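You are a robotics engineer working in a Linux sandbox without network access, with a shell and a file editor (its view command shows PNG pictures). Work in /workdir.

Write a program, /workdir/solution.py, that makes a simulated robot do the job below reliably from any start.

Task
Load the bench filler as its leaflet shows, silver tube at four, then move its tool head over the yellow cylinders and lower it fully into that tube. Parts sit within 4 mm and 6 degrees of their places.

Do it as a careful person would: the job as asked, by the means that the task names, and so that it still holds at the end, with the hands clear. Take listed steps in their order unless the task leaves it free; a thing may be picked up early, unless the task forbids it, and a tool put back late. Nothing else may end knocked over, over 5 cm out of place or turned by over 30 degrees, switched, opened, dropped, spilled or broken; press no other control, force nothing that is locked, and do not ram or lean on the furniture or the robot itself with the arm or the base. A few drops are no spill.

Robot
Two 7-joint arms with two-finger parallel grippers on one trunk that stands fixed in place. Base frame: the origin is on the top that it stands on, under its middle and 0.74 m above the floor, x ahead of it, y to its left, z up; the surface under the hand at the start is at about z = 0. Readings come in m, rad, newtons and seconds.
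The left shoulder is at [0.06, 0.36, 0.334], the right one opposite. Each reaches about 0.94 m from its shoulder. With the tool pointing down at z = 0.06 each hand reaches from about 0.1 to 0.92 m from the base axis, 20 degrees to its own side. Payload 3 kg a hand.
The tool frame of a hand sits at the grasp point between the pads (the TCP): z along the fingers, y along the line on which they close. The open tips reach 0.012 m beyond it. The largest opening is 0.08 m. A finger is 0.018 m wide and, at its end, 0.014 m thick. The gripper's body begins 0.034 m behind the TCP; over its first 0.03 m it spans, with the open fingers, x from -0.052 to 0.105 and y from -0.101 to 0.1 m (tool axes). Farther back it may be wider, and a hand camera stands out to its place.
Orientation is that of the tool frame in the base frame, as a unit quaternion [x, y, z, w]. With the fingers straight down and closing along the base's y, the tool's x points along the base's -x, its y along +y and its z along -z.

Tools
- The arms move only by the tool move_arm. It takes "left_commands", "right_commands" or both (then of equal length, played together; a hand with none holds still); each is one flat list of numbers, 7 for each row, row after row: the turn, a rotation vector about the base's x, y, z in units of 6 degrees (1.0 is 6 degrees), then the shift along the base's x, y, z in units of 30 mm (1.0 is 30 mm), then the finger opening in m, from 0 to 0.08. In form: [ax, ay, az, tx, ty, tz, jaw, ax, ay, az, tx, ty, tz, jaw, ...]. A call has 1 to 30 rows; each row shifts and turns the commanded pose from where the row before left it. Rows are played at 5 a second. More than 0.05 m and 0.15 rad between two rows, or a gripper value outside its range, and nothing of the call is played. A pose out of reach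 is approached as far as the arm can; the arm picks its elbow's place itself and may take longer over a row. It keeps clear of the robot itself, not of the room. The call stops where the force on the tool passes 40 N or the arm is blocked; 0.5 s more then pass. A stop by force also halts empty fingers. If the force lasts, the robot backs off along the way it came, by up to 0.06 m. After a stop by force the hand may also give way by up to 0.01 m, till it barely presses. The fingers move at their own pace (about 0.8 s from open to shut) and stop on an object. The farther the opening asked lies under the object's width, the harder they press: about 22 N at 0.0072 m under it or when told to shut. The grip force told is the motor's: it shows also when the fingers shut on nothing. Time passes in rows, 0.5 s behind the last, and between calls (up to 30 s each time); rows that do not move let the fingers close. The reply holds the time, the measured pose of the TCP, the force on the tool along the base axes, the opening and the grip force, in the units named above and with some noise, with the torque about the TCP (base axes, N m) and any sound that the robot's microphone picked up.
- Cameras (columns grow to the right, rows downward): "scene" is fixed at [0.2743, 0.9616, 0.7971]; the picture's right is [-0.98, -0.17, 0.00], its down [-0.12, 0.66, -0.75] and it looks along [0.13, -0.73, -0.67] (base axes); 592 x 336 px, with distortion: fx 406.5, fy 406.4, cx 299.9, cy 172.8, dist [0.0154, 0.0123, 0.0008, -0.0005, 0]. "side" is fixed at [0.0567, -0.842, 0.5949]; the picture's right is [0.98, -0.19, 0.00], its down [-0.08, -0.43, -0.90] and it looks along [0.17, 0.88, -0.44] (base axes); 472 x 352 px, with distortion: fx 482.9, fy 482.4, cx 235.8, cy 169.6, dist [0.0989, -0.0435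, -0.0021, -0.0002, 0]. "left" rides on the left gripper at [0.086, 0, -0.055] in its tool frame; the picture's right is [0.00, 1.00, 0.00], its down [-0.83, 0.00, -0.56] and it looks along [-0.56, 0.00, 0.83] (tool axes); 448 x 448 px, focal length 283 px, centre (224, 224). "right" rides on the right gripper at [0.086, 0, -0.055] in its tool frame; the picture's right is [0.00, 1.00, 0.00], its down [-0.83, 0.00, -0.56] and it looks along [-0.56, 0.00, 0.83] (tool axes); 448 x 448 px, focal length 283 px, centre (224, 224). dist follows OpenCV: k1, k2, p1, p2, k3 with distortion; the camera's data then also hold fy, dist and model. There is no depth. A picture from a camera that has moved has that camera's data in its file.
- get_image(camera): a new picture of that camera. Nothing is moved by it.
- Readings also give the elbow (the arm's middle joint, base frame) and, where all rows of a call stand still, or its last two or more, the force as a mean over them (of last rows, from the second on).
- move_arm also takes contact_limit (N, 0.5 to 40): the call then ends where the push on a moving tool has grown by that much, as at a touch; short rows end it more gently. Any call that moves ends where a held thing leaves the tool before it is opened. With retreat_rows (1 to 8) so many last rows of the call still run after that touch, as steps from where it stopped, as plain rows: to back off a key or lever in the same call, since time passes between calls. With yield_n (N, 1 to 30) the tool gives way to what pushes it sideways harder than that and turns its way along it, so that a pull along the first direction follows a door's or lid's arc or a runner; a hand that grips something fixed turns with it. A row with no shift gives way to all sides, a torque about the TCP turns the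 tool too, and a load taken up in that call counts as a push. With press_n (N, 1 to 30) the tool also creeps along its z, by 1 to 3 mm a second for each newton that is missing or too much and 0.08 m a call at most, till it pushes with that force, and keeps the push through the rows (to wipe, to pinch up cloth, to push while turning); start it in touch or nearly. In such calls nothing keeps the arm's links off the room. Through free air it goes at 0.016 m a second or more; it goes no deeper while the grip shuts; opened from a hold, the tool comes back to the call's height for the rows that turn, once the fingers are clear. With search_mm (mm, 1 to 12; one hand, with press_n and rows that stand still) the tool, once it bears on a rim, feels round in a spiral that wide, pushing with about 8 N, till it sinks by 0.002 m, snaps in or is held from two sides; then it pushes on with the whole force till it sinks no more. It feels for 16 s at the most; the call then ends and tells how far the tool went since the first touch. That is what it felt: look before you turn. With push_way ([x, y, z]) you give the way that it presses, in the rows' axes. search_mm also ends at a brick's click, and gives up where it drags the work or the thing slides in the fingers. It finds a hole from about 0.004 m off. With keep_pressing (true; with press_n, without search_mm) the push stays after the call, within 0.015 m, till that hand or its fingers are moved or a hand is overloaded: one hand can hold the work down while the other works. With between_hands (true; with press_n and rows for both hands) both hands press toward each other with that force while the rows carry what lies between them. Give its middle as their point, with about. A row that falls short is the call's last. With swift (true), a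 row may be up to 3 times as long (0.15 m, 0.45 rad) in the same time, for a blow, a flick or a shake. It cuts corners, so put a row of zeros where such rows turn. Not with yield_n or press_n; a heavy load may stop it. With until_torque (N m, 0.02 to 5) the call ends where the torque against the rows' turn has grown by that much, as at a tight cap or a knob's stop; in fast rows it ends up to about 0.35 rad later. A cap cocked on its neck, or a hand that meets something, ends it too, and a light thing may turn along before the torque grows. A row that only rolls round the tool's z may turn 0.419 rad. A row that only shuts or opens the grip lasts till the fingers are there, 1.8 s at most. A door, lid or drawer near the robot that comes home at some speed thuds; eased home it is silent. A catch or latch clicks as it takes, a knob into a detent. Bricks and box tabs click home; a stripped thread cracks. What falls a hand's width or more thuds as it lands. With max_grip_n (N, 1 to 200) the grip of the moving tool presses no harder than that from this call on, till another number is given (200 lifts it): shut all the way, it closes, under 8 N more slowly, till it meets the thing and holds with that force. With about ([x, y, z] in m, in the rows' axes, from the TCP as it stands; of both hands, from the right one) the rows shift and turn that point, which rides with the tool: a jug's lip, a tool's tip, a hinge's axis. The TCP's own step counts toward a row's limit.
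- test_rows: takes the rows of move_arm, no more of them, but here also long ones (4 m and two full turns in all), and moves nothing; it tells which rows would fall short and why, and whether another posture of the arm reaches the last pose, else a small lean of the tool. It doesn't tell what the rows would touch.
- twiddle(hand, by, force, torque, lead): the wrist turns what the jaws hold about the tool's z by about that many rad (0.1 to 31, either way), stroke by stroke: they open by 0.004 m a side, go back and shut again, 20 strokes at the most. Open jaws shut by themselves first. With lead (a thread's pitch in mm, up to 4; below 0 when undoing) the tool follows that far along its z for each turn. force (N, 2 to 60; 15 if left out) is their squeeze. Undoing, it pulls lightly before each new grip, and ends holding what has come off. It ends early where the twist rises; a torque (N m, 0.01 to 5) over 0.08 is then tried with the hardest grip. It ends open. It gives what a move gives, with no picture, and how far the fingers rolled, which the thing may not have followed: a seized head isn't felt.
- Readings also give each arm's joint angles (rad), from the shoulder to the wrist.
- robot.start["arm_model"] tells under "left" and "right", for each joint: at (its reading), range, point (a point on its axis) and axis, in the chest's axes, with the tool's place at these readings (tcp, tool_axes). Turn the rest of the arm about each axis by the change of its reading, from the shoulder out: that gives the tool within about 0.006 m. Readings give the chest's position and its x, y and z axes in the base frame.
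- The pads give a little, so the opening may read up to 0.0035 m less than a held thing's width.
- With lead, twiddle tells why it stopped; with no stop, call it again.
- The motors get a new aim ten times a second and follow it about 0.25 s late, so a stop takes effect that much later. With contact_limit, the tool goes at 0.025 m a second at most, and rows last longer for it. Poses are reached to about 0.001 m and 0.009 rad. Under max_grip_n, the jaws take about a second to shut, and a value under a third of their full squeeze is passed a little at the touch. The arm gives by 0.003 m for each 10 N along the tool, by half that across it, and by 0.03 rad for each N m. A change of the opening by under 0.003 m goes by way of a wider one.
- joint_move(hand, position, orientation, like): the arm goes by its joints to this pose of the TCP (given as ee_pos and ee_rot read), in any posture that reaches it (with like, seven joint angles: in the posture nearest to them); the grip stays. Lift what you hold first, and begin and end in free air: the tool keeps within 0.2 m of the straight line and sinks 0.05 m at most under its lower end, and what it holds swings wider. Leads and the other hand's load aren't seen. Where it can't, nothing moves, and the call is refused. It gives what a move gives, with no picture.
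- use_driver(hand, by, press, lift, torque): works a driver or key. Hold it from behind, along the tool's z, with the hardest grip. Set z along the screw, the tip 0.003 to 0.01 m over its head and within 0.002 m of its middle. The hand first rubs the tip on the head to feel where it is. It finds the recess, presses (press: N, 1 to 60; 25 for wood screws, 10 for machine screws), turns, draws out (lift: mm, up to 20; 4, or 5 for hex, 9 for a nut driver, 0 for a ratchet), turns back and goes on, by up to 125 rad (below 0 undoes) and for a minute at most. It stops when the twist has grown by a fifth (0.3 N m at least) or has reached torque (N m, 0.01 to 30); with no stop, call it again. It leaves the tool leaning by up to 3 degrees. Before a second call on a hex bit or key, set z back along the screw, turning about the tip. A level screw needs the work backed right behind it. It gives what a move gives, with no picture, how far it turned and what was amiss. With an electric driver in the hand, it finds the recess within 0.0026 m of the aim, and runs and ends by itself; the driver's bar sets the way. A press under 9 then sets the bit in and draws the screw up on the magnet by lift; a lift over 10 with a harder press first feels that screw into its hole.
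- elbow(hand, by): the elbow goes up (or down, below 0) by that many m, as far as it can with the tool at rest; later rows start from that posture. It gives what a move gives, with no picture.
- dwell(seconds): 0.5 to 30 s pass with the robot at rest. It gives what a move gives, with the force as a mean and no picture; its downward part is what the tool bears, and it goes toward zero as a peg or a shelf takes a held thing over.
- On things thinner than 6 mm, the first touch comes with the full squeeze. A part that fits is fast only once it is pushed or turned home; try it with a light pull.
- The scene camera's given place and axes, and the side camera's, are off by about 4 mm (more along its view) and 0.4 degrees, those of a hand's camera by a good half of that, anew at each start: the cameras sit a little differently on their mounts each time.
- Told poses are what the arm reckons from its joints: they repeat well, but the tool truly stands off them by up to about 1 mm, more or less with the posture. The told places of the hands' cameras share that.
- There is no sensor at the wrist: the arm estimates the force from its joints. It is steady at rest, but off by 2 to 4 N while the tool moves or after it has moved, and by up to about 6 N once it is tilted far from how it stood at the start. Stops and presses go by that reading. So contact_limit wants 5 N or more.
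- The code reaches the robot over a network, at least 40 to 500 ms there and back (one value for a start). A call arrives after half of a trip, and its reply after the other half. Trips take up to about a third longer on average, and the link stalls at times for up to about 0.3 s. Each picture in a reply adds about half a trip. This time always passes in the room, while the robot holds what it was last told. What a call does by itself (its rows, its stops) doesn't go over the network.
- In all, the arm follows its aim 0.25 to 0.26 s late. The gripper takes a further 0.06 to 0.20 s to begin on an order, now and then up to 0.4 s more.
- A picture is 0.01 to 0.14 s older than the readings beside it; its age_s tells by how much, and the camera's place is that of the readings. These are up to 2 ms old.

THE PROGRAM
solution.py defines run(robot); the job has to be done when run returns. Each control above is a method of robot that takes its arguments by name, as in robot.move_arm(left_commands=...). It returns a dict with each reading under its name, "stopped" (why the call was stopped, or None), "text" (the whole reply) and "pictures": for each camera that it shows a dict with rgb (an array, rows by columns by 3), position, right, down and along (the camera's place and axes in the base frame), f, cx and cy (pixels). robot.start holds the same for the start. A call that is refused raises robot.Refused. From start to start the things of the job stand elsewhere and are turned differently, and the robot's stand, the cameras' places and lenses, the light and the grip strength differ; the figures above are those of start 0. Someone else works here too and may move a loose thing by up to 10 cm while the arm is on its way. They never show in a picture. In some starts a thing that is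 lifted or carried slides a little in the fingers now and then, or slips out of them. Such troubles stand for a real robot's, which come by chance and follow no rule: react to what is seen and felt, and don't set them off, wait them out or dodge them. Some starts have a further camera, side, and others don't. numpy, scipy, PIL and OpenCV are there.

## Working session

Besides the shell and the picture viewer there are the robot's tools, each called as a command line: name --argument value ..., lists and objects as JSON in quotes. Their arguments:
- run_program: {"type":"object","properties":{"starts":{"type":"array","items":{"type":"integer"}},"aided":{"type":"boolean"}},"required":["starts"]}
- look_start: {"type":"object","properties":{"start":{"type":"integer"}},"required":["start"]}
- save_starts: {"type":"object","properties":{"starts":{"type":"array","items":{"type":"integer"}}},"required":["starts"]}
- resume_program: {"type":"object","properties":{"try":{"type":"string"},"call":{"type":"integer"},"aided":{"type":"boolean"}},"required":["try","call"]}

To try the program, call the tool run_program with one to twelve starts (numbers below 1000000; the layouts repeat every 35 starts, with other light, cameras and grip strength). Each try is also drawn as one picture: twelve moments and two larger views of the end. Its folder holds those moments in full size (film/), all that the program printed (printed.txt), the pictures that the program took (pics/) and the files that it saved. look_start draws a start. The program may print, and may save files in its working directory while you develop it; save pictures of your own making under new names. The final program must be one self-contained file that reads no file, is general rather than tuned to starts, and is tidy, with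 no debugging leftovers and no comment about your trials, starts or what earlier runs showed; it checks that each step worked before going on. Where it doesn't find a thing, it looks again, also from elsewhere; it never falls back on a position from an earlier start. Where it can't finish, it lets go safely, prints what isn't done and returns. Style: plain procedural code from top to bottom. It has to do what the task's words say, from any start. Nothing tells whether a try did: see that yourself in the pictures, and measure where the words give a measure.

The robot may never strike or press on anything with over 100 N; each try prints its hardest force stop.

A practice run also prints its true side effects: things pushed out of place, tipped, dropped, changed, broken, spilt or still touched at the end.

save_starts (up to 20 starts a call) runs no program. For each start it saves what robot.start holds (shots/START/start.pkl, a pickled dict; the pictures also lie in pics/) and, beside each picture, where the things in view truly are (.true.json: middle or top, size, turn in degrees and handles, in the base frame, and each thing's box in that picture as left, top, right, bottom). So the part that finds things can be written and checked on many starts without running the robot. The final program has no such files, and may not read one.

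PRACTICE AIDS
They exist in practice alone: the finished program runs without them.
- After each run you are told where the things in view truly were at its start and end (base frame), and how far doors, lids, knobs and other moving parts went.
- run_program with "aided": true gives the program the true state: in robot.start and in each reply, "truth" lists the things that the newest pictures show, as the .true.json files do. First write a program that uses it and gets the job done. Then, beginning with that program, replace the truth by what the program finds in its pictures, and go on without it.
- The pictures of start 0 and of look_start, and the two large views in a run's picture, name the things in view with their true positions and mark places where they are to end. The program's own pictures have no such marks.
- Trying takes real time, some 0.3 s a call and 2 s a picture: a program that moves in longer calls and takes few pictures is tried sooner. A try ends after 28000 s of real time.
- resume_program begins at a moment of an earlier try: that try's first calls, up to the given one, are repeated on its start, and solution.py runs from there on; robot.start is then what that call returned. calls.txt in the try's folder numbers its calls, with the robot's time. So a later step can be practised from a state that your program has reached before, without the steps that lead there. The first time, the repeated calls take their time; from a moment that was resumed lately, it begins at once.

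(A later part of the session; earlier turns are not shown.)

```bash
cd /workdir && cat src/f_find.py
```

```text
# ---------------------------------------------------------------- finding the parts

HEIGHT = {"holder": HOLDER_HEIGHT, "tube": TUBE_HEIGHT}
INSIDE = {"holder": lathe((0.022, 0.008), (0.015, 0.03), (0.015, 0.045), (0.015, 0.06))[::5],
          "tube": lathe(*[(0.005, z) for z in np.linspace(0.01, 0.11, 11)])[::10]}
LYING = {"holder": frame(UP * 0.025, turn(1, np.pi / 2 + 0.09)) @ frame(-UP * HOLDER_HEIGHT / 2),
         "tube": frame(UP * TUBE_RADIUS, turn(1, np.pi / 2)) @ frame(-UP * TUBE_HEIGHT / 2)}
FLOORS = {"rack": RACK_TOP, "tray": NEST_RIM, "strip": NEST_FLOOR, "plate": PLATE_TOP}
LIKELY, SURE, CERTAIN = 0.4, 0.48, 0.7
DULLEST_SILVER, GLOSSY, BRIGHTEST_BLACK = 0.62, 0.7, 0.77
END_FOR_END = frame(UP * TUBE_HEIGHT, turn(0, np.pi))

# For each way that a part may rest: how far it may be off a guess, and its score's handicap.
STATES = {"seated": ([0.001, 0.001, 2e-5, 0.002, 0.002, 0.01], 0.0),
          "standing": ([0.008, 0.008, 5e-5, 0.001, 0.001, 0.3], 0.08),
          "lying": ([0.008, 0.008, 1e-4, 0.002, 0.002, 0.3], 0.12),
          "free": ([0.008, 0.008, 0.008, 0.2, 0.2, 0.2], 0.22)}

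# For a held part: its shape, how far it may be off, and by how much equal fits may differ.
HELD = {"holder": ("holder", [0.004, 0.0007, 0.005, 0.015, 0.1, 0.05], 0.0),
        "tube": ("held tube", [0.001, 0.0005, 0.005, 0.008, 0.1, 0.05], 0.08)}
SLIGHT_SWINGS = (0, -0.05, 0.05, -0.13, 0.13, -0.28, 0.28)
WIDE_SWINGS = np.outer(np.arange(0.4, 1.7, 0.14), (-1, 1)).ravel()

# The room that a tube takes in a picture, with its nearest shadow.
HALO = lathe(*[(TUBE_RADIUS + 0.003, z) for z in np.linspace(-0.003, TUBE_HEIGHT + 0.003, 12)])[::3]


def parts_of(job, kind):
    return [part for part in job["parts"] if part["kind"] == kind]


def is_known(job, part):
    return any(other is part for other in job["parts"])


def forget(job, part):
    job["parts"] = [other for other in job["parts"] if other is not part]
    job["last seen"] = middle_of(part["kind"], part["pose"])
    log("  forget", part["kind"], part["name"], job["last seen"])  #DBG


def middle_of(kind, pose):
    return apply(pose, UP * HEIGHT[kind] / 2)


def seat(filler, kind, nest):
    return filler @ frame((0, NEST_Y[nest], NEST_FLOOR + BORE_FLOOR * (kind == "tube")))


def rack_slots(job):
    return [job["filler"] @ frame((RACK_X + k * RACK_PITCH, RACK_Y, RACK_FLOOR))
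            for k in range(-2, 3)]


def sockets(job, kind):
    """All places that are made for a part to stand in."""
    return [seat(job["filler"], kind, nest) for nest in NEST_Y] + rack_slots(job) * (kind == "tube")


def aligned(kind, target, pose):
    """The target, turned about its axis as near to the pose as the part's symmetry allows."""
    rot = target[:3, :3].T @ pose[:3, :3]
    spin = np.arctan2(rot[1, 0] - rot[0, 1], rot[0, 0] + rot[1, 1])
    if kind == "holder":
        spin = np.round(spin / (np.pi / 2)) * np.pi / 2
    return target @ frame(rot=turn(2, spin))


def nests_for(part):
    return [nest for nest in NEST_Y
            if part["kind"] == "holder" or part["silver"] == (nest == SILVER_NEST)]


def seated_at(job, part):
    """The nest in which a part sits as it should, or None."""
    for nest in nests_for(part):
        place = aligned(part["kind"], seat(job["filler"], part["kind"], nest), part["pose"])
        shift, swing = difference(place, part["pose"])
        if length(shift[:2]) < 0.0045 and abs(shift[2]) < 0.002 and length(swing) < 0.07:
            return nest
    return None


def loose(job, kind):
    return [part for part in parts_of(job, kind) if seated_at(job, part) is None]


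def unfilled(job, kind):
    return sorted(set(NEST_Y) - {seated_at(job, part) for part in parts_of(job, kind)})


def part_at(job, kind, pose):
    """The known part that takes up a place, or None."""
    for part in parts_of(job, kind):
        if distance(part_solids(part)[0], middle_of(kind, pose)) < 0.35 * WIDTH[kind]:
            return part
    return None


def in_front(job, views, points, without=()):
    """The solids that may hide some of a part near the points."""
    lines = np.array([np.linspace(view["pose"][:3, 3], points, 25, axis=-2) for view in views])
    return [solid for solid in scenery(job, ["hoses", *without])
            if np.any(distance(solid, lines) < np.linspace(0.02, 0.09, 25))]


def shows(view, kind, pose, solids, share):
    """Whether a part would lie within the picture, with that share of it unhidden."""
    points = apply(pose, INSIDE[kind])
    return (in_picture(view, project(view, points)).all()
            and visible(view, points, solids).mean() > share)


def end_on(view, kind, pose):
    """Whether a tube is seen so nearly along its axis that its outline tells little."""
    sight = unit(view["pose"][:3, 3] - middle_of(kind, pose))
    return kind == "tube" and abs(sight @ pose[:3, 2]) > 0.955


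def shine(views, pose, solids):
    """The brightness of a tube's side against that of its surroundings."""
    light = []
    for view in views:
        side = unit(apply(inverse(pose), view["pose"][:3, 3]) * [1, 1, 0]) * TUBE_RADIUS
        points = apply(pose, np.vstack([turn(2, (-0.6, 0, 0.6)) @ side + UP * z
                                        for z in np.linspace(0.008, 0.105, 14)]))
        pixels = project(view, points[visible(view, points, solids)])
        light += list(sample(view["light"], pixels) / view["white"])
    return np.median(light or [0])


def on_table(job, point):
    return -0.14 < point[0] < WALL_X + 0.02 and -1.1 < apply(inverse(job["filler"]), point)[1] < 0.85


def floor_at(job, point):
    """The height of the table under a point, or of the rack, tray or plate that stands there."""
    solids, low = filler_solids(job), point * [1, 1, 0] + UP * 0.004
    return next((top for name, top in FLOORS.items() if distance(solids[name], low) < 0), 0.0)


def over_floor(job, view, pixel, height):
    """The first point on a line of sight that is no more than a height over the floor there."""
    for floor in FLOORS.values():
        point = on_level(view, pixel, floor + height)
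        if floor_at(job, point) >= floor:
            return point
    return on_level(view, pixel, height)


def unrest(kind, pose, solids):
    """By how far a part would be sunk into something, or be unborne on one side of its middle."""
    body = part_balls(kind, pose)
    gap = np.min([body[:, 2]] + [distance(s, body[:, :3]) for s in solids], axis=0) - body[:, 3]
    along = (body[:, :2] - middle_of(kind, pose)[:2]) @ unit(pose[:2, 2])
    return max(-0.004 - gap.min(), gap[along > -0.015].min(), gap[along < 0.015].min())


def shoulder(view, pose, solids):
    """How much more the gloss breaks at a tube's shoulder than near its foot, from -1 to 1."""
    side = turn(2, np.linspace(-1, 1, 9)) @ unit(apply(inverse(pose), view["pose"][:3, 3]) * [1, 1, 0])
    heights = np.arange(0.083, 0.104, 0.0015)
    points = apply(pose, 0.012 * side + np.array([heights, TUBE_HEIGHT - heights])[..., None, None] * UP)
    light = sample(view["light"], project(view, points))
    breaks = np.abs(light[:, 2:] - light[:, :-2]).mean(axis=2).max(axis=1) + 0.01
    top, foot = np.where([visible(view, row[::4, 4], solids).all() for row in points], breaks, 0.05)
    return np.clip(np.log(top / foot), -1, 1)


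def judge(views, kind, guess, state, solids):
    """A part near a guess, as far off it as its state allows, with a score of up to 1."""
    spread, handicap = STATES[state]
    middle = middle_of(kind, guess)
    reach = max((spread[0] + 0.003) * views[0]["f"] / length(middle - views[0]["pose"][:3, 3]), 5)
    shape = "sunk holder" if (kind, state) == ("holder", "seated") else kind
    if kind == "tube" and state != "seated" and shine(views, guess, solids) > GLOSSY:
        shape = "glossy tube"
    pose, share = fit(views, shape, guess, spread, solids, (*np.geomspace(reach, 4, 4), 3, 3),
                      inverse(guess) @ frame(middle))
    inside = apply(pose, INSIDE[kind])
    yellow = np.concatenate([sample(view["yellow"], project(view, inside[visible(view, inside, solids)]))
                             for view in views]) > HUE + 0.07
    share *= np.sum(yellow == (kind == "holder")) / max(len(yellow), 0.3 * len(inside))
    if state != "seated":
        share *= (min(1, 0.6 + 0.5 * len(yellow) / len(inside))
                  - np.interp(unrest(kind, pose, solids), (0.002, 0.01), (0, 0.4)))
    if kind == "tube":
        share += 0.1 * np.mean([shoulder(view, pose, solids) for view in views])
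    return {"kind": kind, "pose": pose, "state": state, "score": share - handicap / len(views) ** 0.5}


def best_of(views, kind, guesses, solids):
    """The part that fits best of (pose, state) guesses; a good fit spares the unlikelier states."""
    best = None
    for guess, state in sorted(guesses, key=lambda guess: STATES[guess[1]][1]):
        if not best or state == best["state"] or best["score"] < 1 - 1.7 * STATES[state][1] / len(views) ** 0.5:
            part = judge(views, kind, guess, state, solids)
            if not best or part["score"] > best["score"]:
                best = part
    return best


def locate(job, views, kind, guesses, solids):
    """The part that fits the pictures best at the place of some guesses."""
    near = [(socket, "seated") for socket in sockets(job, kind)
            if length(middle_of(kind, socket) - middle_of(kind, guesses[0][0])) < 0.03]
    part = best_of(views, kind, near + [guess for guess in guesses if guess[1] != "seated"], solids)
    middle = middle_of(kind, part["pose"])
    flat = frame((*middle[:2], floor_at(job, middle)),
                 turn(2, np.arctan2(part["pose"][1, 2], part["pose"][0, 2]))) @ LYING[kind]
    if abs(tilt(part["pose"]) - tilt(flat)) < 0.1 and abs(middle - middle_of(kind, flat))[2] < 0.004:
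        part.update(pose=flat, state="lying")
    if part["score"] > 0.3: log("  locate", kind, len(views), part["state"], "%.2f" % part["score"], against(kind, part["pose"]))  #DBG
    return part


def laid(kind, middle, heading, lean):
    """The pose of a part whose axis leans from the upright toward a heading."""
    return frame(middle, turn(2, heading) @ turn(1, lean)) @ frame(-UP * HEIGHT[kind] / 2)


def paint(image, view, points, value):
    """Fills the piece of the image that points span."""
    if len(points):
        cv2.fillConvexPoly(image, cv2.convexHull(project(view, points).astype(np.int32)), value)


def is_new(job, kind, pose):
    """Whether no part is known at a place, and none has been sought there in vain."""
    return not part_at(job, kind, pose) and all(length(middle_of(kind, pose) - place) > 0.005
                                                for place in job["disproved"])


def holder_poses(job, view, pixel):
    """The (pose, state) guesses for a holder whose middle is seen at a pixel."""
    return [(laid("holder", over_floor(job, view, pixel, height), heading, lean), state)
            for state, lean, height, headings in (("standing", 0, 0.035, (0, 30, 60)),
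                                                  ("lying", 1.66, 0.025, range(0, 360, 30)),
                                                  ("free", 0.15, 0.035, range(0, 360, 90)),
                                                  ("free", 1.57, 0.025, range(0, 360, 30)),
                                                  ("free", 0.7, 0.035, range(0, 360, 45)))
            for heading in np.radians(headings)]


def holder_guesses(job, view):
    """The guesses for each yellow patch that no known holder accounts for."""
    mask = np.uint8(ndimage.binary_fill_holes(view["yellow"] > HUE + 0.07))
    for _ in range(8):
        for part, corners in itertools.product(parts_of(job, "holder"), HOLDER_PIECES):
            paint(mask, view, apply(part["pose"], corners * [1.1, 1.1, 1]), 0)
        depth = cv2.distanceTransform(np.pad(mask, 1), cv2.DIST_L2, 5)[1:-1, 1:-1]
        pixel = peaks_of(cv2.GaussianBlur(depth, (0, 0), 3), 3, 1)[0]
        point = on_level(view, pixel, HOLDER_HEIGHT / 2)
        radius = depth[pixel[1], pixel[0]]
        if radius < 5:
            return
        cv2.circle(mask, pixel.tolist(), int(1.5 * radius), 0, -1)
        if radius * length(point - view["pose"][:3, 3]) / view["f"] > 0.015 and on_table(job, point):
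            yield holder_poses(job, view, pixel)


def find_holders(job, view):
    """Adds the holders that the picture shows and that are not known yet."""
    for guesses in holder_guesses(job, view):
        solids = in_front(job, [view], middle_of("holder", guesses[0][0]))
        guesses = [(pose, state) for pose, state in guesses
                   if not part_at(job, "holder", pose) and shows(view, "holder", pose, solids, 0.3)]
        part = guesses and locate(job, [view], "holder", guesses, solids)
        if (part and part["score"] > SURE and is_new(job, "holder", part["pose"])
                and shows(view, "holder", part["pose"], solids, 0.3)):
            job["parts"].append({**part, "name": next(job["names"]), "views": []})


def compared(view, before):
    """The view with what has changed since an earlier one from there: above 0 where it has."""
    corners = block((100, 350), (200, 400), [0])[:, :2]
    warp = cv2.getPerspectiveTransform(np.float32(corners),
                                       np.float32(project(view, on_level(before, corners, 0.03))))
    old = cv2.warpPerspective(before["colour"], warp, view["light"].shape[::-1],
                              borderMode=cv2.BORDER_REPLICATE)
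    exposure = np.median(view["colour"] / (old + 1e-3))
    old, new = np.minimum([old * exposure, view["colour"]], min(exposure, 1) * np.sqrt(2))
    change = np.maximum(new - cv2.dilate(old, None), cv2.erode(old, None) - new).max(axis=2)
    change = np.log(np.maximum(cv2.GaussianBlur(np.maximum(change, 0), (0, 0), 2.5), 0.02) / 0.04)
    return {**view, "change": change}


def unexplained(job, view):
    """The view without the changes at places where a known tube is or was."""
    change, bare = view["change"].copy(), {**job, "parts": parts_of(job, "holder")}
    for pose in rack_slots(job) + [tube["pose"] for tube in parts_of(job, "tube")]:
        points = apply(pose, HALO)
        covered = hidden(view["pose"][:3, 3], points, in_front(bare, [view], middle_of("tube", pose)))
        paint(change, view, points[~covered], 0)
    return {**view, "change": change}


def novelty(views, points, solids):
    """For each point, how strongly the pictures tell that a tube has come to lie round it."""
    flat = points.reshape(-1, 3)
    room = np.min([flat[:, 2]] + [distance(solid, flat) for solid in solids], axis=0)
    change = sum(sample(view["change"], project(view, flat)) * visible(view, flat, solids)
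                 for view in views)
    return (change - 300 * np.clip(TUBE_RADIUS - 0.002 - room, 0, 0.015)).reshape(points.shape[:-1])


def trace(job, views, middle, solids):
    """The middle and the axis of the tube-long line near a point along which most has changed."""
    axis, random = np.zeros(3), job["random"]
    for swing, along, aside in ((1, 0.05, 0), (0.3, 0.025, 0.005), (0.15, 0.012, 0.003), (0.06, 0.006, 0.002)):
        axes = unit(axis + random.normal(0, swing, (400, 3)))
        middles = middle + axes * random.uniform(-along, along, (400, 1)) + random.normal(0, aside, (400, 3))
        lines = np.linspace(middles - 0.052 * axes, middles + 0.052 * axes, 9)
        best = np.argmax(novelty(views, lines, solids).sum(axis=0))
        middle, axis = middles[best], axes[best]
    return middle, axis


def tube_poses(job, view, middle, axis):
    """The (pose, state) guesses that look about like a tube with this middle and this axis."""
    sight, pixel = unit(middle - view["pose"][:3, 3]), project(view, middle)
    low, level = over_floor(job, view, pixel, TUBE_RADIUS), np.cross(np.cross(axis, sight), UP)
    tries = [(middle, axis, "free"), (middle, -axis, "free"), (low, level, "lying"), (low, -level, "lying"),
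             (over_floor(job, view, pixel, TUBE_HEIGHT / 2), UP, "standing")]
    return [(laid("tube", point, np.arctan2(y, x), np.arctan2(np.hypot(x, y), z)), state)
            for point, (x, y, z), state in tries]


def tube_places(job, views):
    """(middle, axis, is a socket) where a tube may be: free sockets, then where most has changed."""
    for socket in sockets(job, "tube")[::-1]:
        if not part_at(job, "tube", socket):
            yield middle_of("tube", socket), UP, True
    views = [unexplained(job, view) for view in views]
    seeds = np.vstack([on_level(view, peaks, height) for view in views
                       for peaks in [peaks_of(view["change"], 11, 20)]
                       for height in np.arange(TUBE_RADIUS, 0.16, 0.006)])
    promise = novelty(views, seeds, in_front(job, views, seeds[::40]))
    for _ in range(10):
        if promise.max() > 0.5:
            seed = seeds[np.argmax(promise)]
            middle, axis = trace(job, views, seed, in_front(job, views, seed))
            line = np.linspace(middle - axis * TUBE_HEIGHT / 2, middle + axis * TUBE_HEIGHT / 2, 12)
            promise[length(seeds[:, None] - np.vstack([line, seed])).min(axis=1) < 0.025] = 0
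            yield middle, axis, False


def tube_at(job, views, middle, axis, is_socket):
    """The tube that fits best at a place, in the pictures that show it most plainly, or None."""
    def plainness(view):
        sight = middle - view["pose"][:3, 3]
        share = visible(view, middle + np.outer(np.linspace(-0.05, 0.05, 12), axis), solids).mean()
        return share * (0.3 + length(np.cross(unit(sight), axis))) / length(sight)

    solids = in_front(job, views, middle)
    views = [view for view in sorted(views, key=plainness, reverse=True)[:4] if plainness(view) > 0.5]
    if not views:
        return None
    guesses = tube_poses(job, views[0], middle, axis)
    tube = locate(job, views, "tube", guesses[:1] if is_socket else guesses, solids)
    for along in ([0], (-0.02, -0.01, 0.01, 0.02)):
        if tube["state"] != "seated" and 0.3 < tube["score"] < 0.88:
            middle, axis = middle_of("tube", tube["pose"]), tube["pose"][:3, 2]
            guesses = [guess for shift in along for guess in tube_poses(job, views[0], middle + shift * axis, axis)
                       if shift == 0 or guess[1] == tube["state"]]
            tube = max(tube, locate(job, views, "tube", guesses, solids), key=lambda tube: tube["score"])
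    return {**tube, "views": views, "shine": shine(views, tube["pose"], solids)}


def find_tubes(job, views):
    """Adds the missing tubes that the lookouts' pictures show; returns whether all are certain."""
    shades, found = [tube["silver"] for tube in parts_of(job, "tube")], []
    least = DULLEST_SILVER if shades.count(False) == len(NEST_Y) - 1 else 0
    most = BRIGHTEST_BLACK if any(shades) else np.inf
    while len(shades + found) < len(NEST_Y):
        tubes = []
        for tube in filter(None, (tube_at(job, views, *place) for place in tube_places(job, views))):
            if tube["score"] > LIKELY and is_new(job, "tube", tube["pose"]):
                tube.update(name=next(job["names"]), silver=False)
                tube["score"] -= 0.2 * (not least < tube["shine"] < most)
                tubes.append(tube)
                if tube["score"] > CERTAIN:
                    break
        if not tubes:
            break
        found.append(max(tubes, key=lambda tube: tube["score"]))
        job["parts"].append(found[-1])
    complete = len(shades + found) == len(NEST_Y)
    if found and not any(shades):
        brightest = max(found, key=lambda tube: min(tube["shine"], 0.85) + 0.1 * tube["score"])
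        brightest["silver"] = bool(complete or brightest["shine"] > BRIGHTEST_BLACK)
    for t in found: log("  FOUND", t["name"], t["state"], len(t["views"]), "%.2f shine %.2f" % (t["score"], t["shine"]), t["silver"], middle_of("tube", t["pose"]))  #DBG
    return complete and all(tube["score"] > CERTAIN and len(tube["views"]) > 1 for tube in found)


def review(job, view, parts):
    """Measures anew those of the parts that should be in plain view, or forgets them."""
    for part in parts:
        kind, pose, state = part["kind"], part["pose"], part["state"]
        views = [view] + part["views"] * (state != "seated")
        solids = in_front(job, views, middle_of(kind, pose), [part["name"]])
        if not shows(view, kind, pose, solids, 0.45):
            continue
        if state == "seated" and seated_at(job, part):
            log("  check", kind, seated_at(job, part), "%.2f" % judge(views, kind, pose, state, solids)["score"])  #DBG
            if judge(views, kind, pose, state, solids)["score"] > LIKELY:
                continue
        guesses = [(pose, state), (pose, "free")]
        if kind == "holder":
            guesses += holder_poses(job, view, project(view, middle_of(kind, pose)))
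        elif len(views) > 1:
            guesses.append((pose @ END_FOR_END, state))
        found = locate(job, views, kind, guesses, solids)
        if found["score"] > (SURE if len(views) == 1 else LIKELY):
            part.update(found)
        else:
            forget(job, part)
            job["disproved"].append(job["last seen"])


def fit_held(job, view, kind, pose, tcp):
    """A held part's pose, where it may have slid or swung between the pads, and if it is clear.

    Of fits that are about as good, the one that assumes the least swing is taken. A tube whose
    outline fits nowhere points roughly at the camera.
    """
    def swung(swing, slide=0.0):
        return shifted(nudged(pads, [0, 0, 0, 0, swing, 0]), -UP * slide) @ inverse(pivot)

    shape, spread, as_good = HELD[kind]
    axes = np.column_stack([np.cross(tcp[:3, 1], pose[:3, 2]), tcp[:3, 1], pose[:3, 2]])
    pads = frame(tcp[:3, 3], Rotation.from_matrix(axes).as_matrix())
    solids, pivot = in_front(job, [view], middle_of(kind, pose)), inverse(pose) @ pads
    fits = [fit([view], shape, pose, [2e-4, 2e-4, 0.002, 0.002, 0.002, 0.01], solids, (6, 4, 3, 3), pivot)]
    for swings in [SLIGHT_SWINGS] + [WIDE_SWINGS] * (kind == "tube"):
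        fits += [fit([view], shape, swung(swing, slide), spread, solids, (16, 11, 7, 4, 3, 3), pivot)
                 for slide in (0, 0.006, 0.014) for swing in swings]
        best = max(share for _, share in fits)
        if best > CERTAIN:
            break
    found = fits[0][0] if fits[0][1] > best - as_good else next(f for f, share in fits if share > best - 0.02)
    log("  held share %.2f" % best, "change", *[v.round(1) for v in np.array(difference(pose, found)) * [[1000], [57.3]]], against(kind, found))  #DBG
    if kind == "tube" and (best < 0.51 or end_on(view, kind, found)):
        x, _, z = apply(inverse(pads), view["pose"][:3, 3])
        log("UNCLEAR")  #DBG
        return swung(np.arctan(x / z)), False
    return found if best > 0.4 else pose, True
```

```bash
cd /workdir && cat src/exp8.py src/dbg.py mk.sh; cat t_rec.py
```

```text
# ---- experiment: let each tube go once somewhere on its way, to practise the recovery
_plan_bypass, _swing_to, _drop = plan_bypass, swing_to, {"n": 0, "q": None}
def plan_bypass(job, hand, part, target):
    stops = list(_plan_bypass(job, hand, part, target))
    _drop["rng"] = rng = np.random.default_rng(int(job["now"]["clock"] * 1000))
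    if stops and part["kind"] == "tube" and part["state"] == "seated" and _drop["n"] < 5 and is_holding(job, hand, "tube"):
        w = length(np.diff(links(np.array([joints(job, hand)] + stops))[0][6], axis=0)) + 0.03
        _drop.update(q=stops[rng.choice(len(stops), p=w / w.sum())], n=_drop["n"] + 1)
    return stops
def swing_to(job, hand, q, *a):
    if q is not _drop["q"]:
        return _swing_to(job, hand, q, *a)
    q0 = joints(job, hand); rng = _drop["rng"]; L = length(links(q0)[0][6] - links(q)[0][6]); v = rng.uniform(0.06, 0.2)
    t0 = max(0, rng.uniform(0, 1) - 0.4 * v / L)
    if t0 * L > 0.01: _swing_to(job, hand, q0 + t0 * (q - q0))
    dt = min(v / 5 / L, 0.13 / max(length(difference(tool_at(job, hand, q0), tool_at(job, hand, q))[1]), 0.01))
    T = [tool_at(job, hand, q0 + min(1, t0 + k * dt) * (q - q0)) for k in range(5)]
    log("DROP", np.round(apply(inverse(job["filler"]), T[2][:3, 3]), 3), job["filler"][:3, 3])
    rows = [[*np.degrees(difference(T[i], T[i + 1])[1]) / 6, *difference(T[i], T[i + 1])[0] / 0.03, 0.032 * (i >= 1)] for i in range(4)]
    try: job["now"] = job["robot"].move_arm(**{hand + "_commands": np.ravel(rows).tolist()})
    except job["robot"].Refused: pass
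    play(job, hand, still(2)); job["aim"][hand] = tool(job, hand)
    return False
STEPS = STEPS[:3]


# ---- development wrapper
import pickle, time, traceback
np.set_printoptions(precision=4, suppress=True, linewidth=200)
_LOG = []
_PICS = []
_STATE = {"n": 0, "clock": 0}
def log(*a):
    _LOG.append("[%d %.0f p%d] " % (_STATE["n"], _STATE["clock"], len(_PICS) - 1) + " ".join(str(x) for x in a))
def note(**kw):
    _PICS[-1].setdefault("notes", []).append(kw)
_KEPT = []
def _light(job):
    return {**{k: v for k, v in job.items() if k not in ("robot", "now", "names", "lookouts")}, "parts": [{**p, "views": []} for p in job["parts"]], "now": {k: v for k, v in job["now"].items() if k not in ("pictures", "truth")}}
def keep(job, views):
    _KEPT.append((pickle.dumps(_light(job)), len(_PICS), len(views)))
def against(kind, pose):
    T = _PICS[-1].get("truth")
    if not T: return "at %s tilt %.0f" % (middle_of(kind, pose), np.degrees(tilt(pose)))
    T = [t for t in (T["things"] if isinstance(T, dict) else T) if ("tube" if kind == "tube" else "yellow cyl") in t["name"]]
    if not T: return "NO TRUTH"
    c = middle_of(kind, pose); t = min(T, key=lambda t: length(c - t["centre"]))
    ye = (np.degrees(np.arctan2(pose[1, 0], pose[0, 0])) - t["yaw"] + 45) % 90 - 45 if kind == "holder" and t["tilt"] < 20 else 0
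    return "true %s err %s tilt %.1f/%s yaw %.1f" % (t["centre"], (1000 * (c - t["centre"])).round(1), np.degrees(tilt(pose)), t["tilt"], ye)
class _Proxy:
    def __init__(self, robot):
        self._r = robot; self.start = robot.start; self.Refused = robot.Refused; self.last = robot.start
    def __getattr__(self, name):
        def f(**kw):
            try:
                r = getattr(self._r, name)(**kw)
            except self.Refused as e:
                log("REFUSED", name, e); raise
            _STATE["n"] += 1
            if _STATE["n"] > 1000 or time.process_time() - _STATE["t"] > 900: raise RuntimeError("dev budget")
            if "clock" in r:
                self.last = r; _STATE["clock"] = r["clock"]
                extra = [l for l in r["text"].split("\n") if not l.startswith(("clock", "left_", "right_", "chest", "head pan", "stops so far", "left joints", "right joints"))]
                if extra or r["stopped"]: log("TEXT", name, r["stopped"], extra)
            for c, p in r["pictures"].items():
                _PICS.append(dict(cam=c, pic=p, truth=r.get("truth"), n=_STATE["n"], now={k: v for k, v in self.last.items() if k not in ("pictures", "text", "truth")}))
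            return r
        return f
_run = run
def run(robot):
    t = _STATE["t"] = time.process_time()
    try:
        _run(_Proxy(robot))
    except Exception:
        log(traceback.format_exc()); print(traceback.format_exc()[-600:])
    log("cpu %.0f" % (time.process_time() - t))
    open("log.txt", "w").write("\n".join(_LOG) + "\n")
    pickle.dump(_PICS, open("P.pkl", "wb")); pickle.dump(_KEPT, open("K.pkl", "wb"))
#!/bin/bash
cd /workdir
if [ "$1" = final ]; then cat src/{a_head,b_kin,c_move,d_plan,e_see,f_find,g_main}.py | grep -v '#DBG' > solution.py
else cat src/{a_head,b_kin,c_move,d_plan,e_see,f_find,g_main}.py ${1:+src/$1.py} src/dbg.py > solution.py; fi
python -c "import solution" && (python -m pyflakes solution.py 2>/dev/null; wc -l solution.py)
# closed-loop recovery test: toy physics for drops and pushes, the real planner
from sim import *
import toy,mujoco,os
from toy2 import cls
from multiprocessing import Pool
def sample(i):
    rng=np.random.default_rng(i); y0=rng.choice([.45,.55,.4,.5,.35],p=np.array([20,7,3,3,2])/35); k=rng.integers(5); nest=5-k
    order=[2,1,3,4,0]; seated=tuple(range(nest+1,6)); racked=order[k+1:]; x=-0.005+(order[k]-2)*0.058; yn=S.NEST_Y[nest]
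    side=0.14 if x>0 or rng.random()<0.5 else -0.1
    if i>=1000: side=-0.1
    W=np.array([(x,.375,.08),(side,.34,.13),(side,.2,.13),(0,yn,.11)]); L=np.cumsum([0,*S.length(np.diff(W,axis=0))]); m=toy.model(y0,seated,racked,4e-4,1)
    while True:
        s=rng.uniform(0,L[-1]); j=np.searchsorted(L,s)-1; u=S.unit(W[j+1]-W[j]); p,r=toy.drop(m,W[j]+u*(s-L[j]),u*rng.uniform(0.03,0.2),rng)
        if p[2]>0 and abs(r[2,2])<0.95: return y0,seated,racked,p,r
def sim_push(y0,seated,racked,F,part,plan):
    m=toy.model(y0,seated,racked,4e-4,1,finger=True); d=mujoco.MjData(m); G=S.inverse(F); T=G@part['pose']@S.frame((0,0,.0575))
    wx=lambda R_:np.roll(Rotation.from_matrix(R_).as_quat(),1)
    d.qpos[:3]=T[:3,3]; d.qpos[3:7]=wx(T[:3,:3]); P=G@plan['pose']; d.mocap_quat[0]=d.qpos[10:14]=wx(P[:3,:3]); d.qpos[7:10]=P[:3,3]; n=int(S.length(plan['way'])/0.02/0.01)
    for k in range(n+150):
        d.mocap_pos[0]=P[:3,3]+plan['way']*min(k/n,1); mujoco.mj_step(m,d,5)
    R_=np.zeros(9); mujoco.mju_quat2Mat(R_,d.qpos[3:7]); return d.qpos[:3].copy(),R_.reshape(3,3)
def pose_of(F,p,r):
    a=r[:,2]; return F@S.laid('tube',p,np.arctan2(a[1],a[0]),np.arccos(a[2]))
def desc(p,r): return f'({100*p[0]:.0f},{100*p[1]:.0f},{100*p[2]:.0f} h{np.degrees(np.arctan2(r[1,2],r[0,2])):.0f}'+(f' t{np.degrees(np.arccos(r[2,2])):.0f})' if abs(r[2,2])>.1 else ')')
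def setup(i):
    y0,seated,racked,p,r=sample(i); job=newjob(y0); F=job['filler']; job['busy']='left'; job['carriage']=float(os.environ.get('CAR',0.255))
    for n in range(5): add(job,'holder',S.seat(F,'holder',n+1),'seated')
    for n in seated: add(job,'tube',S.seat(F,'tube',n),'seated',n==4)
    nest=5-len(seated)
    for j,k in enumerate(racked): add(job,'tube',S.rack_slots(job)[k],'seated',nest==5 and j==0)['slot']=k
    return job,add(job,'tube',pose_of(F,p,r),'lying',nest==4),y0,p,r
def one(i):
    t=time.time(); job,part,y0,p,r=setup(i); F=job['filler']; out=[f'{i} {cls(p,r,y0)} y{100*y0:.0f} '+desc(p,r)]; ok=False
    for it in range(16):
        plan=S.next_move(job,'tube')
        if not plan: break
        h=plan['hand']; job['busy']=h
        if plan['part'] is not part: plan['part']['pose']=plan.get('target',plan['part']['pose']); out.append('.' if 'target' in plan else 'PUSHOTHER'); continue
        if os.environ.get('ROUTE') and not reach(job,plan): out.append('NOROUTE'); continue
        if 'way' in plan:
            tubes=[q for q in S.parts_of(job,'tube') if q is not part]
            p,r=sim_push(y0,[S.seated_at(job,q) for q in tubes],[q['slot'] for q in tubes if not S.seated_at(job,q)],F,part,plan); part['pose']=pose_of(F,p,r)
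            out.append(f"P{h[0]}[{100*plan['way'][0]:.0f},{100*plan['way'][1]:.0f}]"+desc(p,r))
            if p[2]<0: break
        else:
            part['pose']=plan['target']; ok=bool(S.seated_at(job,part)); out.append(f"{'N' if ok else 'L' if S.tilt(plan['target'])>1 else 'S'}{h[0]}{plan['cost']:.0f}")
            if ok: break
    if not ok and len(out)>7: out=out[:5]+['...']+out[-2:]
    return ok,('ok ' if ok else 'XX ')+' '.join(out)+f' {time.time()-t:.0f}s'
if __name__=='__main__':
    a=sys.argv[1]; ids=range(*map(int,a.split(':'))) if ':' in a else map(int,a.split(','))
    R_=[]
    with Pool(2) as P:
        for r in P.imap(one,list(ids)): R_.append(r[0]); print(r[1],flush=True)
    print(sum(R_),len(R_))
```

```bash
cd /workdir && cp -r src src_prefix_backup && cat t58.py && python t58.py '028*' ; cat sim.py; grep -n "CARD_" src/e_see.py; cat ed.py
```

```text
from dev import *
import re,sys
for d in sorted(glob.glob('runs/'+sys.argv[1])):
    P=load(d); L=open(d+'/log.txt').read().split('\n'); y3=None
    for l in L:
        m=re.match(r'\[(\d+) \d+ p(\d+)\] DROP \[(.*?)\] \[(.*?)\]',l)
        if not m: continue
        i=int(m[2]); at=np.array(m[3].split(),float); F=np.array(m[4].split(),float)
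        known=[np.array(t['centre']) for p in P[max(0,i-14):i+1] for t in things(p) if 'tube' in t['name']]
        new=[t for p in P[i+1:i+8] for t in things(p) if 'tube' in t['name'] and min(S.length(k-t['centre']) for k in known)>0.004]
        print(d[-7:],m[1],(100*at).round(),'->',((100*(new[0]['centre']-F)).round(1),(new[0]['yaw']+180)%180-90,new[0]['tilt'],new[0]['name'][6]) if new else None)
_start0 234 [-5.  5. 29.] -> (array([-17.5,   5.4,   1.3]), -25.0, 90, 'b')
_start0 346 [ -2. -15.  22.] -> (array([-15. , -10.2,   1.3]), -1.0, 90, 'b')
_start0 406 [-3. -6. 22.] -> (array([-11.2,  -7.1,   1.5]), -20.0, 94, 's')
_start0 464 [-8. 12. 27.] -> (array([-10. ,  21.6,   1.3]), -80.0, 90, 'b')
_start0 704 [12. 36. 21.] -> (array([19.2, 44. ,  1.3]), 17.0, 90, 'b')
start17 240 [-6. 13. 27.] -> (array([-12. ,  10.8,   1.3]), 8.0, 90, 'b')
start17 326 [-9. 27. 30.] -> (array([-3.7, 24.5,  1.9]), -17.0, 90, 's')
start17 439 [-1.  1. 22.] -> (array([-21.1,  -7.1,   1.3]), -44.0, 90, 'b')
start17 578 [-7. 22. 34.] -> (array([-17.8,  20.8,   1.3]), 0.0, 90, 'b')
start17 662 [ 6. 15. 26.] -> (array([ 8.1, 10.5,  2.4]), -32.0, 78, 'b')
start30 203 [ 2. -6. 24.] -> (array([12.3, -3.5,  1.5]), -65.0, 94, 'b')
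start30 257 [-0. 37. 23.] -> (array([-3.5, 37.7,  9.4]), -1.0, 0, 'b')
start30 334 [-8. 30. 27.] -> (array([-54.9, -23.5, -72.7]), -27.0, 90, 's')
start30 386 [-6. 26. 35.] -> (array([-19.7,  28.1,   1.3]), -4.0, 90, 'b')
start30 489 [11. 36. 21.] -> (array([11.1, 45. ,  2.7]), 70.0, 114, 'b')
start31 203 [-12.  38.  23.] -> (array([-12.7,  22.1,   1.3]), 36.0, 90, 'b')
start31 386 [-5.  7. 29.] -> (array([-11.8,   0.2,   1.3]), -89.0, 90, 'b')
start31 493 [-7. 36. 23.] -> (array([-7. , 45.2,  2.7]), 28.0, 113, 's')
start31 648 [-8. 32. 30.] -> (array([-4.2, 24. ,  1.9]), -33.0, 90, 'b')
start31 799 [11. 36. 24.] -> (array([22. , 44.7,  1.3]), 44.0, 90, 'b')
_start5 246 [-12.  38.  25.] -> (array([-28.4,  37. ,   1.3]), 78.0, 90, 'b')
_start5 343 [-7. 33. 27.] -> (array([ 0.7, 27.8,  1.9]), -66.0, 90, 's')
_start5 451 [-10.   5.  24.] -> (array([-17.5,   5.7,   1.3]), -1.0, 90, 'b')
_start5 563 [-9. 31. 28.] -> (array([ 1. , 27.5,  1.9]), -87.0, 90, 's')
_start5 618 [ 7. 13. 26.] -> (array([10.9,  1. ,  1.3]), 89.0, 90, 'b')
_start6 209 [-2. 36. 27.] -> (array([ 9. , 32.1,  1.3]), 5.0, 90, 'b')
_start6 245 [-7. 12. 31.] -> (array([-15.6,  11.6,   1.3]), 2.0, 90, 'b')
_start6 359 [12. 31. 24.] -> (array([10.9, 28.1,  2.5]), -80.0, 78, 'b')
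_start6 436 [-7.  2. 27.] -> (array([-16.7,   5.6,   1.3]), -16.0, 90, 's')
_start6 665 [-10.  34.  30.] -> (array([-9.6, 26.6,  1.3]), -86.0, 90, 'b')
# kinematic stand-in for planning tests
from dev import *
from tab2 import truth
import pickle,itertools
from scipy.spatial.transform import Rotation
D0=pickle.load(open('shots/0/start.pkl','rb'))
def setq(job,h,q):
    T=S.tool_at(job,h,q); job['now'].update({h+'_joint angles':q,h+'_ee_pos':T[:3,3],h+'_ee_rot':Rotation.from_matrix(T[:3,:3]).as_quat()}); job['aim'][h]=T
def setjaw(job,h,w): job['now'][h+'_gripper_width']=job['jaw'][h]=w
def newjob(y0):
    job=mkjob(); job.update(now={},aim={},jaw={},range=np.array(D0['arm_model']['left']['range']),trouble=[],leaflet=S.frame((0.36+.15,y0-0.255-.16,0)),busy='right',random=np.random.default_rng(0),filler=S.frame((0.36,y0-0.255,0)))
    job['last seen']=None; job['dead ends']=[]
    for h in S.HANDS: setq(job,h,S.PARKED); setjaw(job,h,0.08)
    return job
def add(job,kind,pose,state,silver=False):
    p=dict(name=next(job['names']),kind=kind,pose=pose,state=state,silver=silver,views=[]); job['parts'].append(p); return p
def layout(s):
    T=truth(s); y0=round([t for t in T if 'tube' in t['name']][0]['centre'][1]-0.12,3); job=newjob(y0)
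    for t in T:
        if 'leaflet' in t['name']: job['leaflet']=S.frame((*t['centre'][:2],0),S.turn(2,np.radians(t['yaw']+90)))@S.frame((-.0965,0,0))
        if 'yellow cyl' in t['name']: add(job,'holder',S.frame((*t['centre'][:2],0),S.turn(2,np.radians(t['yaw']))),'standing')
    for i,g in enumerate(S.rack_slots(job)): add(job,'tube',g,'seated',i==1)
    return job,y0
def yawlean(pose): return int(round(np.degrees(np.arctan2(-pose[0,1],pose[1,1])))),int(round(np.degrees(np.arctan2(-pose[2,0],-pose[2,2]))))
def move(job,plan):
    h,part=plan['hand'],plan['part']; kind=part['kind']; out={}
    setq(job,S.OTHER[h],S.PARKED); job['busy']=h; setjaw(job,h,S.PICK_JAW[kind])
    stops=[]
    def swing(job,hand,q,l=0): stops.append(q); setq(job,hand,q); return True
    S.swing_to=swing
    ok=S.travel(job,h,plan['hover']); setq(job,h,plan['hover']); S.forget(job,part); grip=S.inverse(plan['pose'])@part['pose']; setjaw(job,h,S.WIDTH[kind])
    poses=[plan['target']@S.frame(rot=S.turn(2,np.radians(sp)))@S.inverse(grip) for sp in range(0,360,S.SYMMETRY[kind])]
    o=S.plan_hovers(job,h,poses,S.PUT_JAW[kind],S.LEAST_RISE[kind],S.RISE[kind]); txt=f'{h[0]}{plan["cost"]:.1f}{yawlean(plan["pose"])}'
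    if not ok: txt+='NOROUTE1'
    if not o: txt+='NOPUT'
    else:
        part['grip']=grip; t=time.time(); stops[:]=list(S.plan_bypass(job,h,part,plan['target'])); txt+=f' {time.time()-t:.0f}s'; ok=True
        if not stops: ok=S.travel(job,h,o[0][3],S.part_balls(kind,grip)); txt+=' GEN'
        setq(job,h,stops[-1] if ok else o[0][3])
        Q=[plan['hover']]+stops; path=np.vstack([[S.apply(S.tool_at(job,h,q),grip[:3,3]) for q in np.linspace(a,b,8)] for a,b in zip(Q,Q[1:])]) if ok else np.zeros((1,3))
        txt+=f' n{len(stops)} z{100*path[:,2].max():.0f} L{100*S.length(np.diff(path,axis=0)).sum():.0f}'+('' if ok else 'NOROUTE2'); job['path']=path
    part['pose']=plan['target']; part['state']='seated'; job['parts'].append(part)
    return txt.replace(', ',',')
def reach(job,plan):
    h=plan['hand']; setq(job,S.OTHER[h],S.PARKED); job['busy']=h; setjaw(job,h,0)
    def swing(job,hand,q,l=0): setq(job,hand,q); return True
    S.swing_to=swing
    return S.travel(job,h,plan['hover'])
277:        corners = block([0], both(CARD_WIDTH / 2 - inset), (inset, CARD_LENGTH)) @ turn(1, -CARD_LEAN)
class Ed:
    def __init__(s,name): s.f=f'src/{name}.py' if '.' not in name else name; s.s=open(s.f).read()
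    def __enter__(s): return s
    def __exit__(s,t,*a):
        if t is None: open(s.f,'w').write(s.s)
    def sub(s,a,b,new):
        i=s.s.index(a); j=s.s.index(b,i) if b else len(s.s); s.s=s.s[:i]+new+s.s[j:]
    def rep(s,a,b):
        assert s.s.count(a)==1,(s.s.count(a),a); s.s=s.s.replace(a,b)
```

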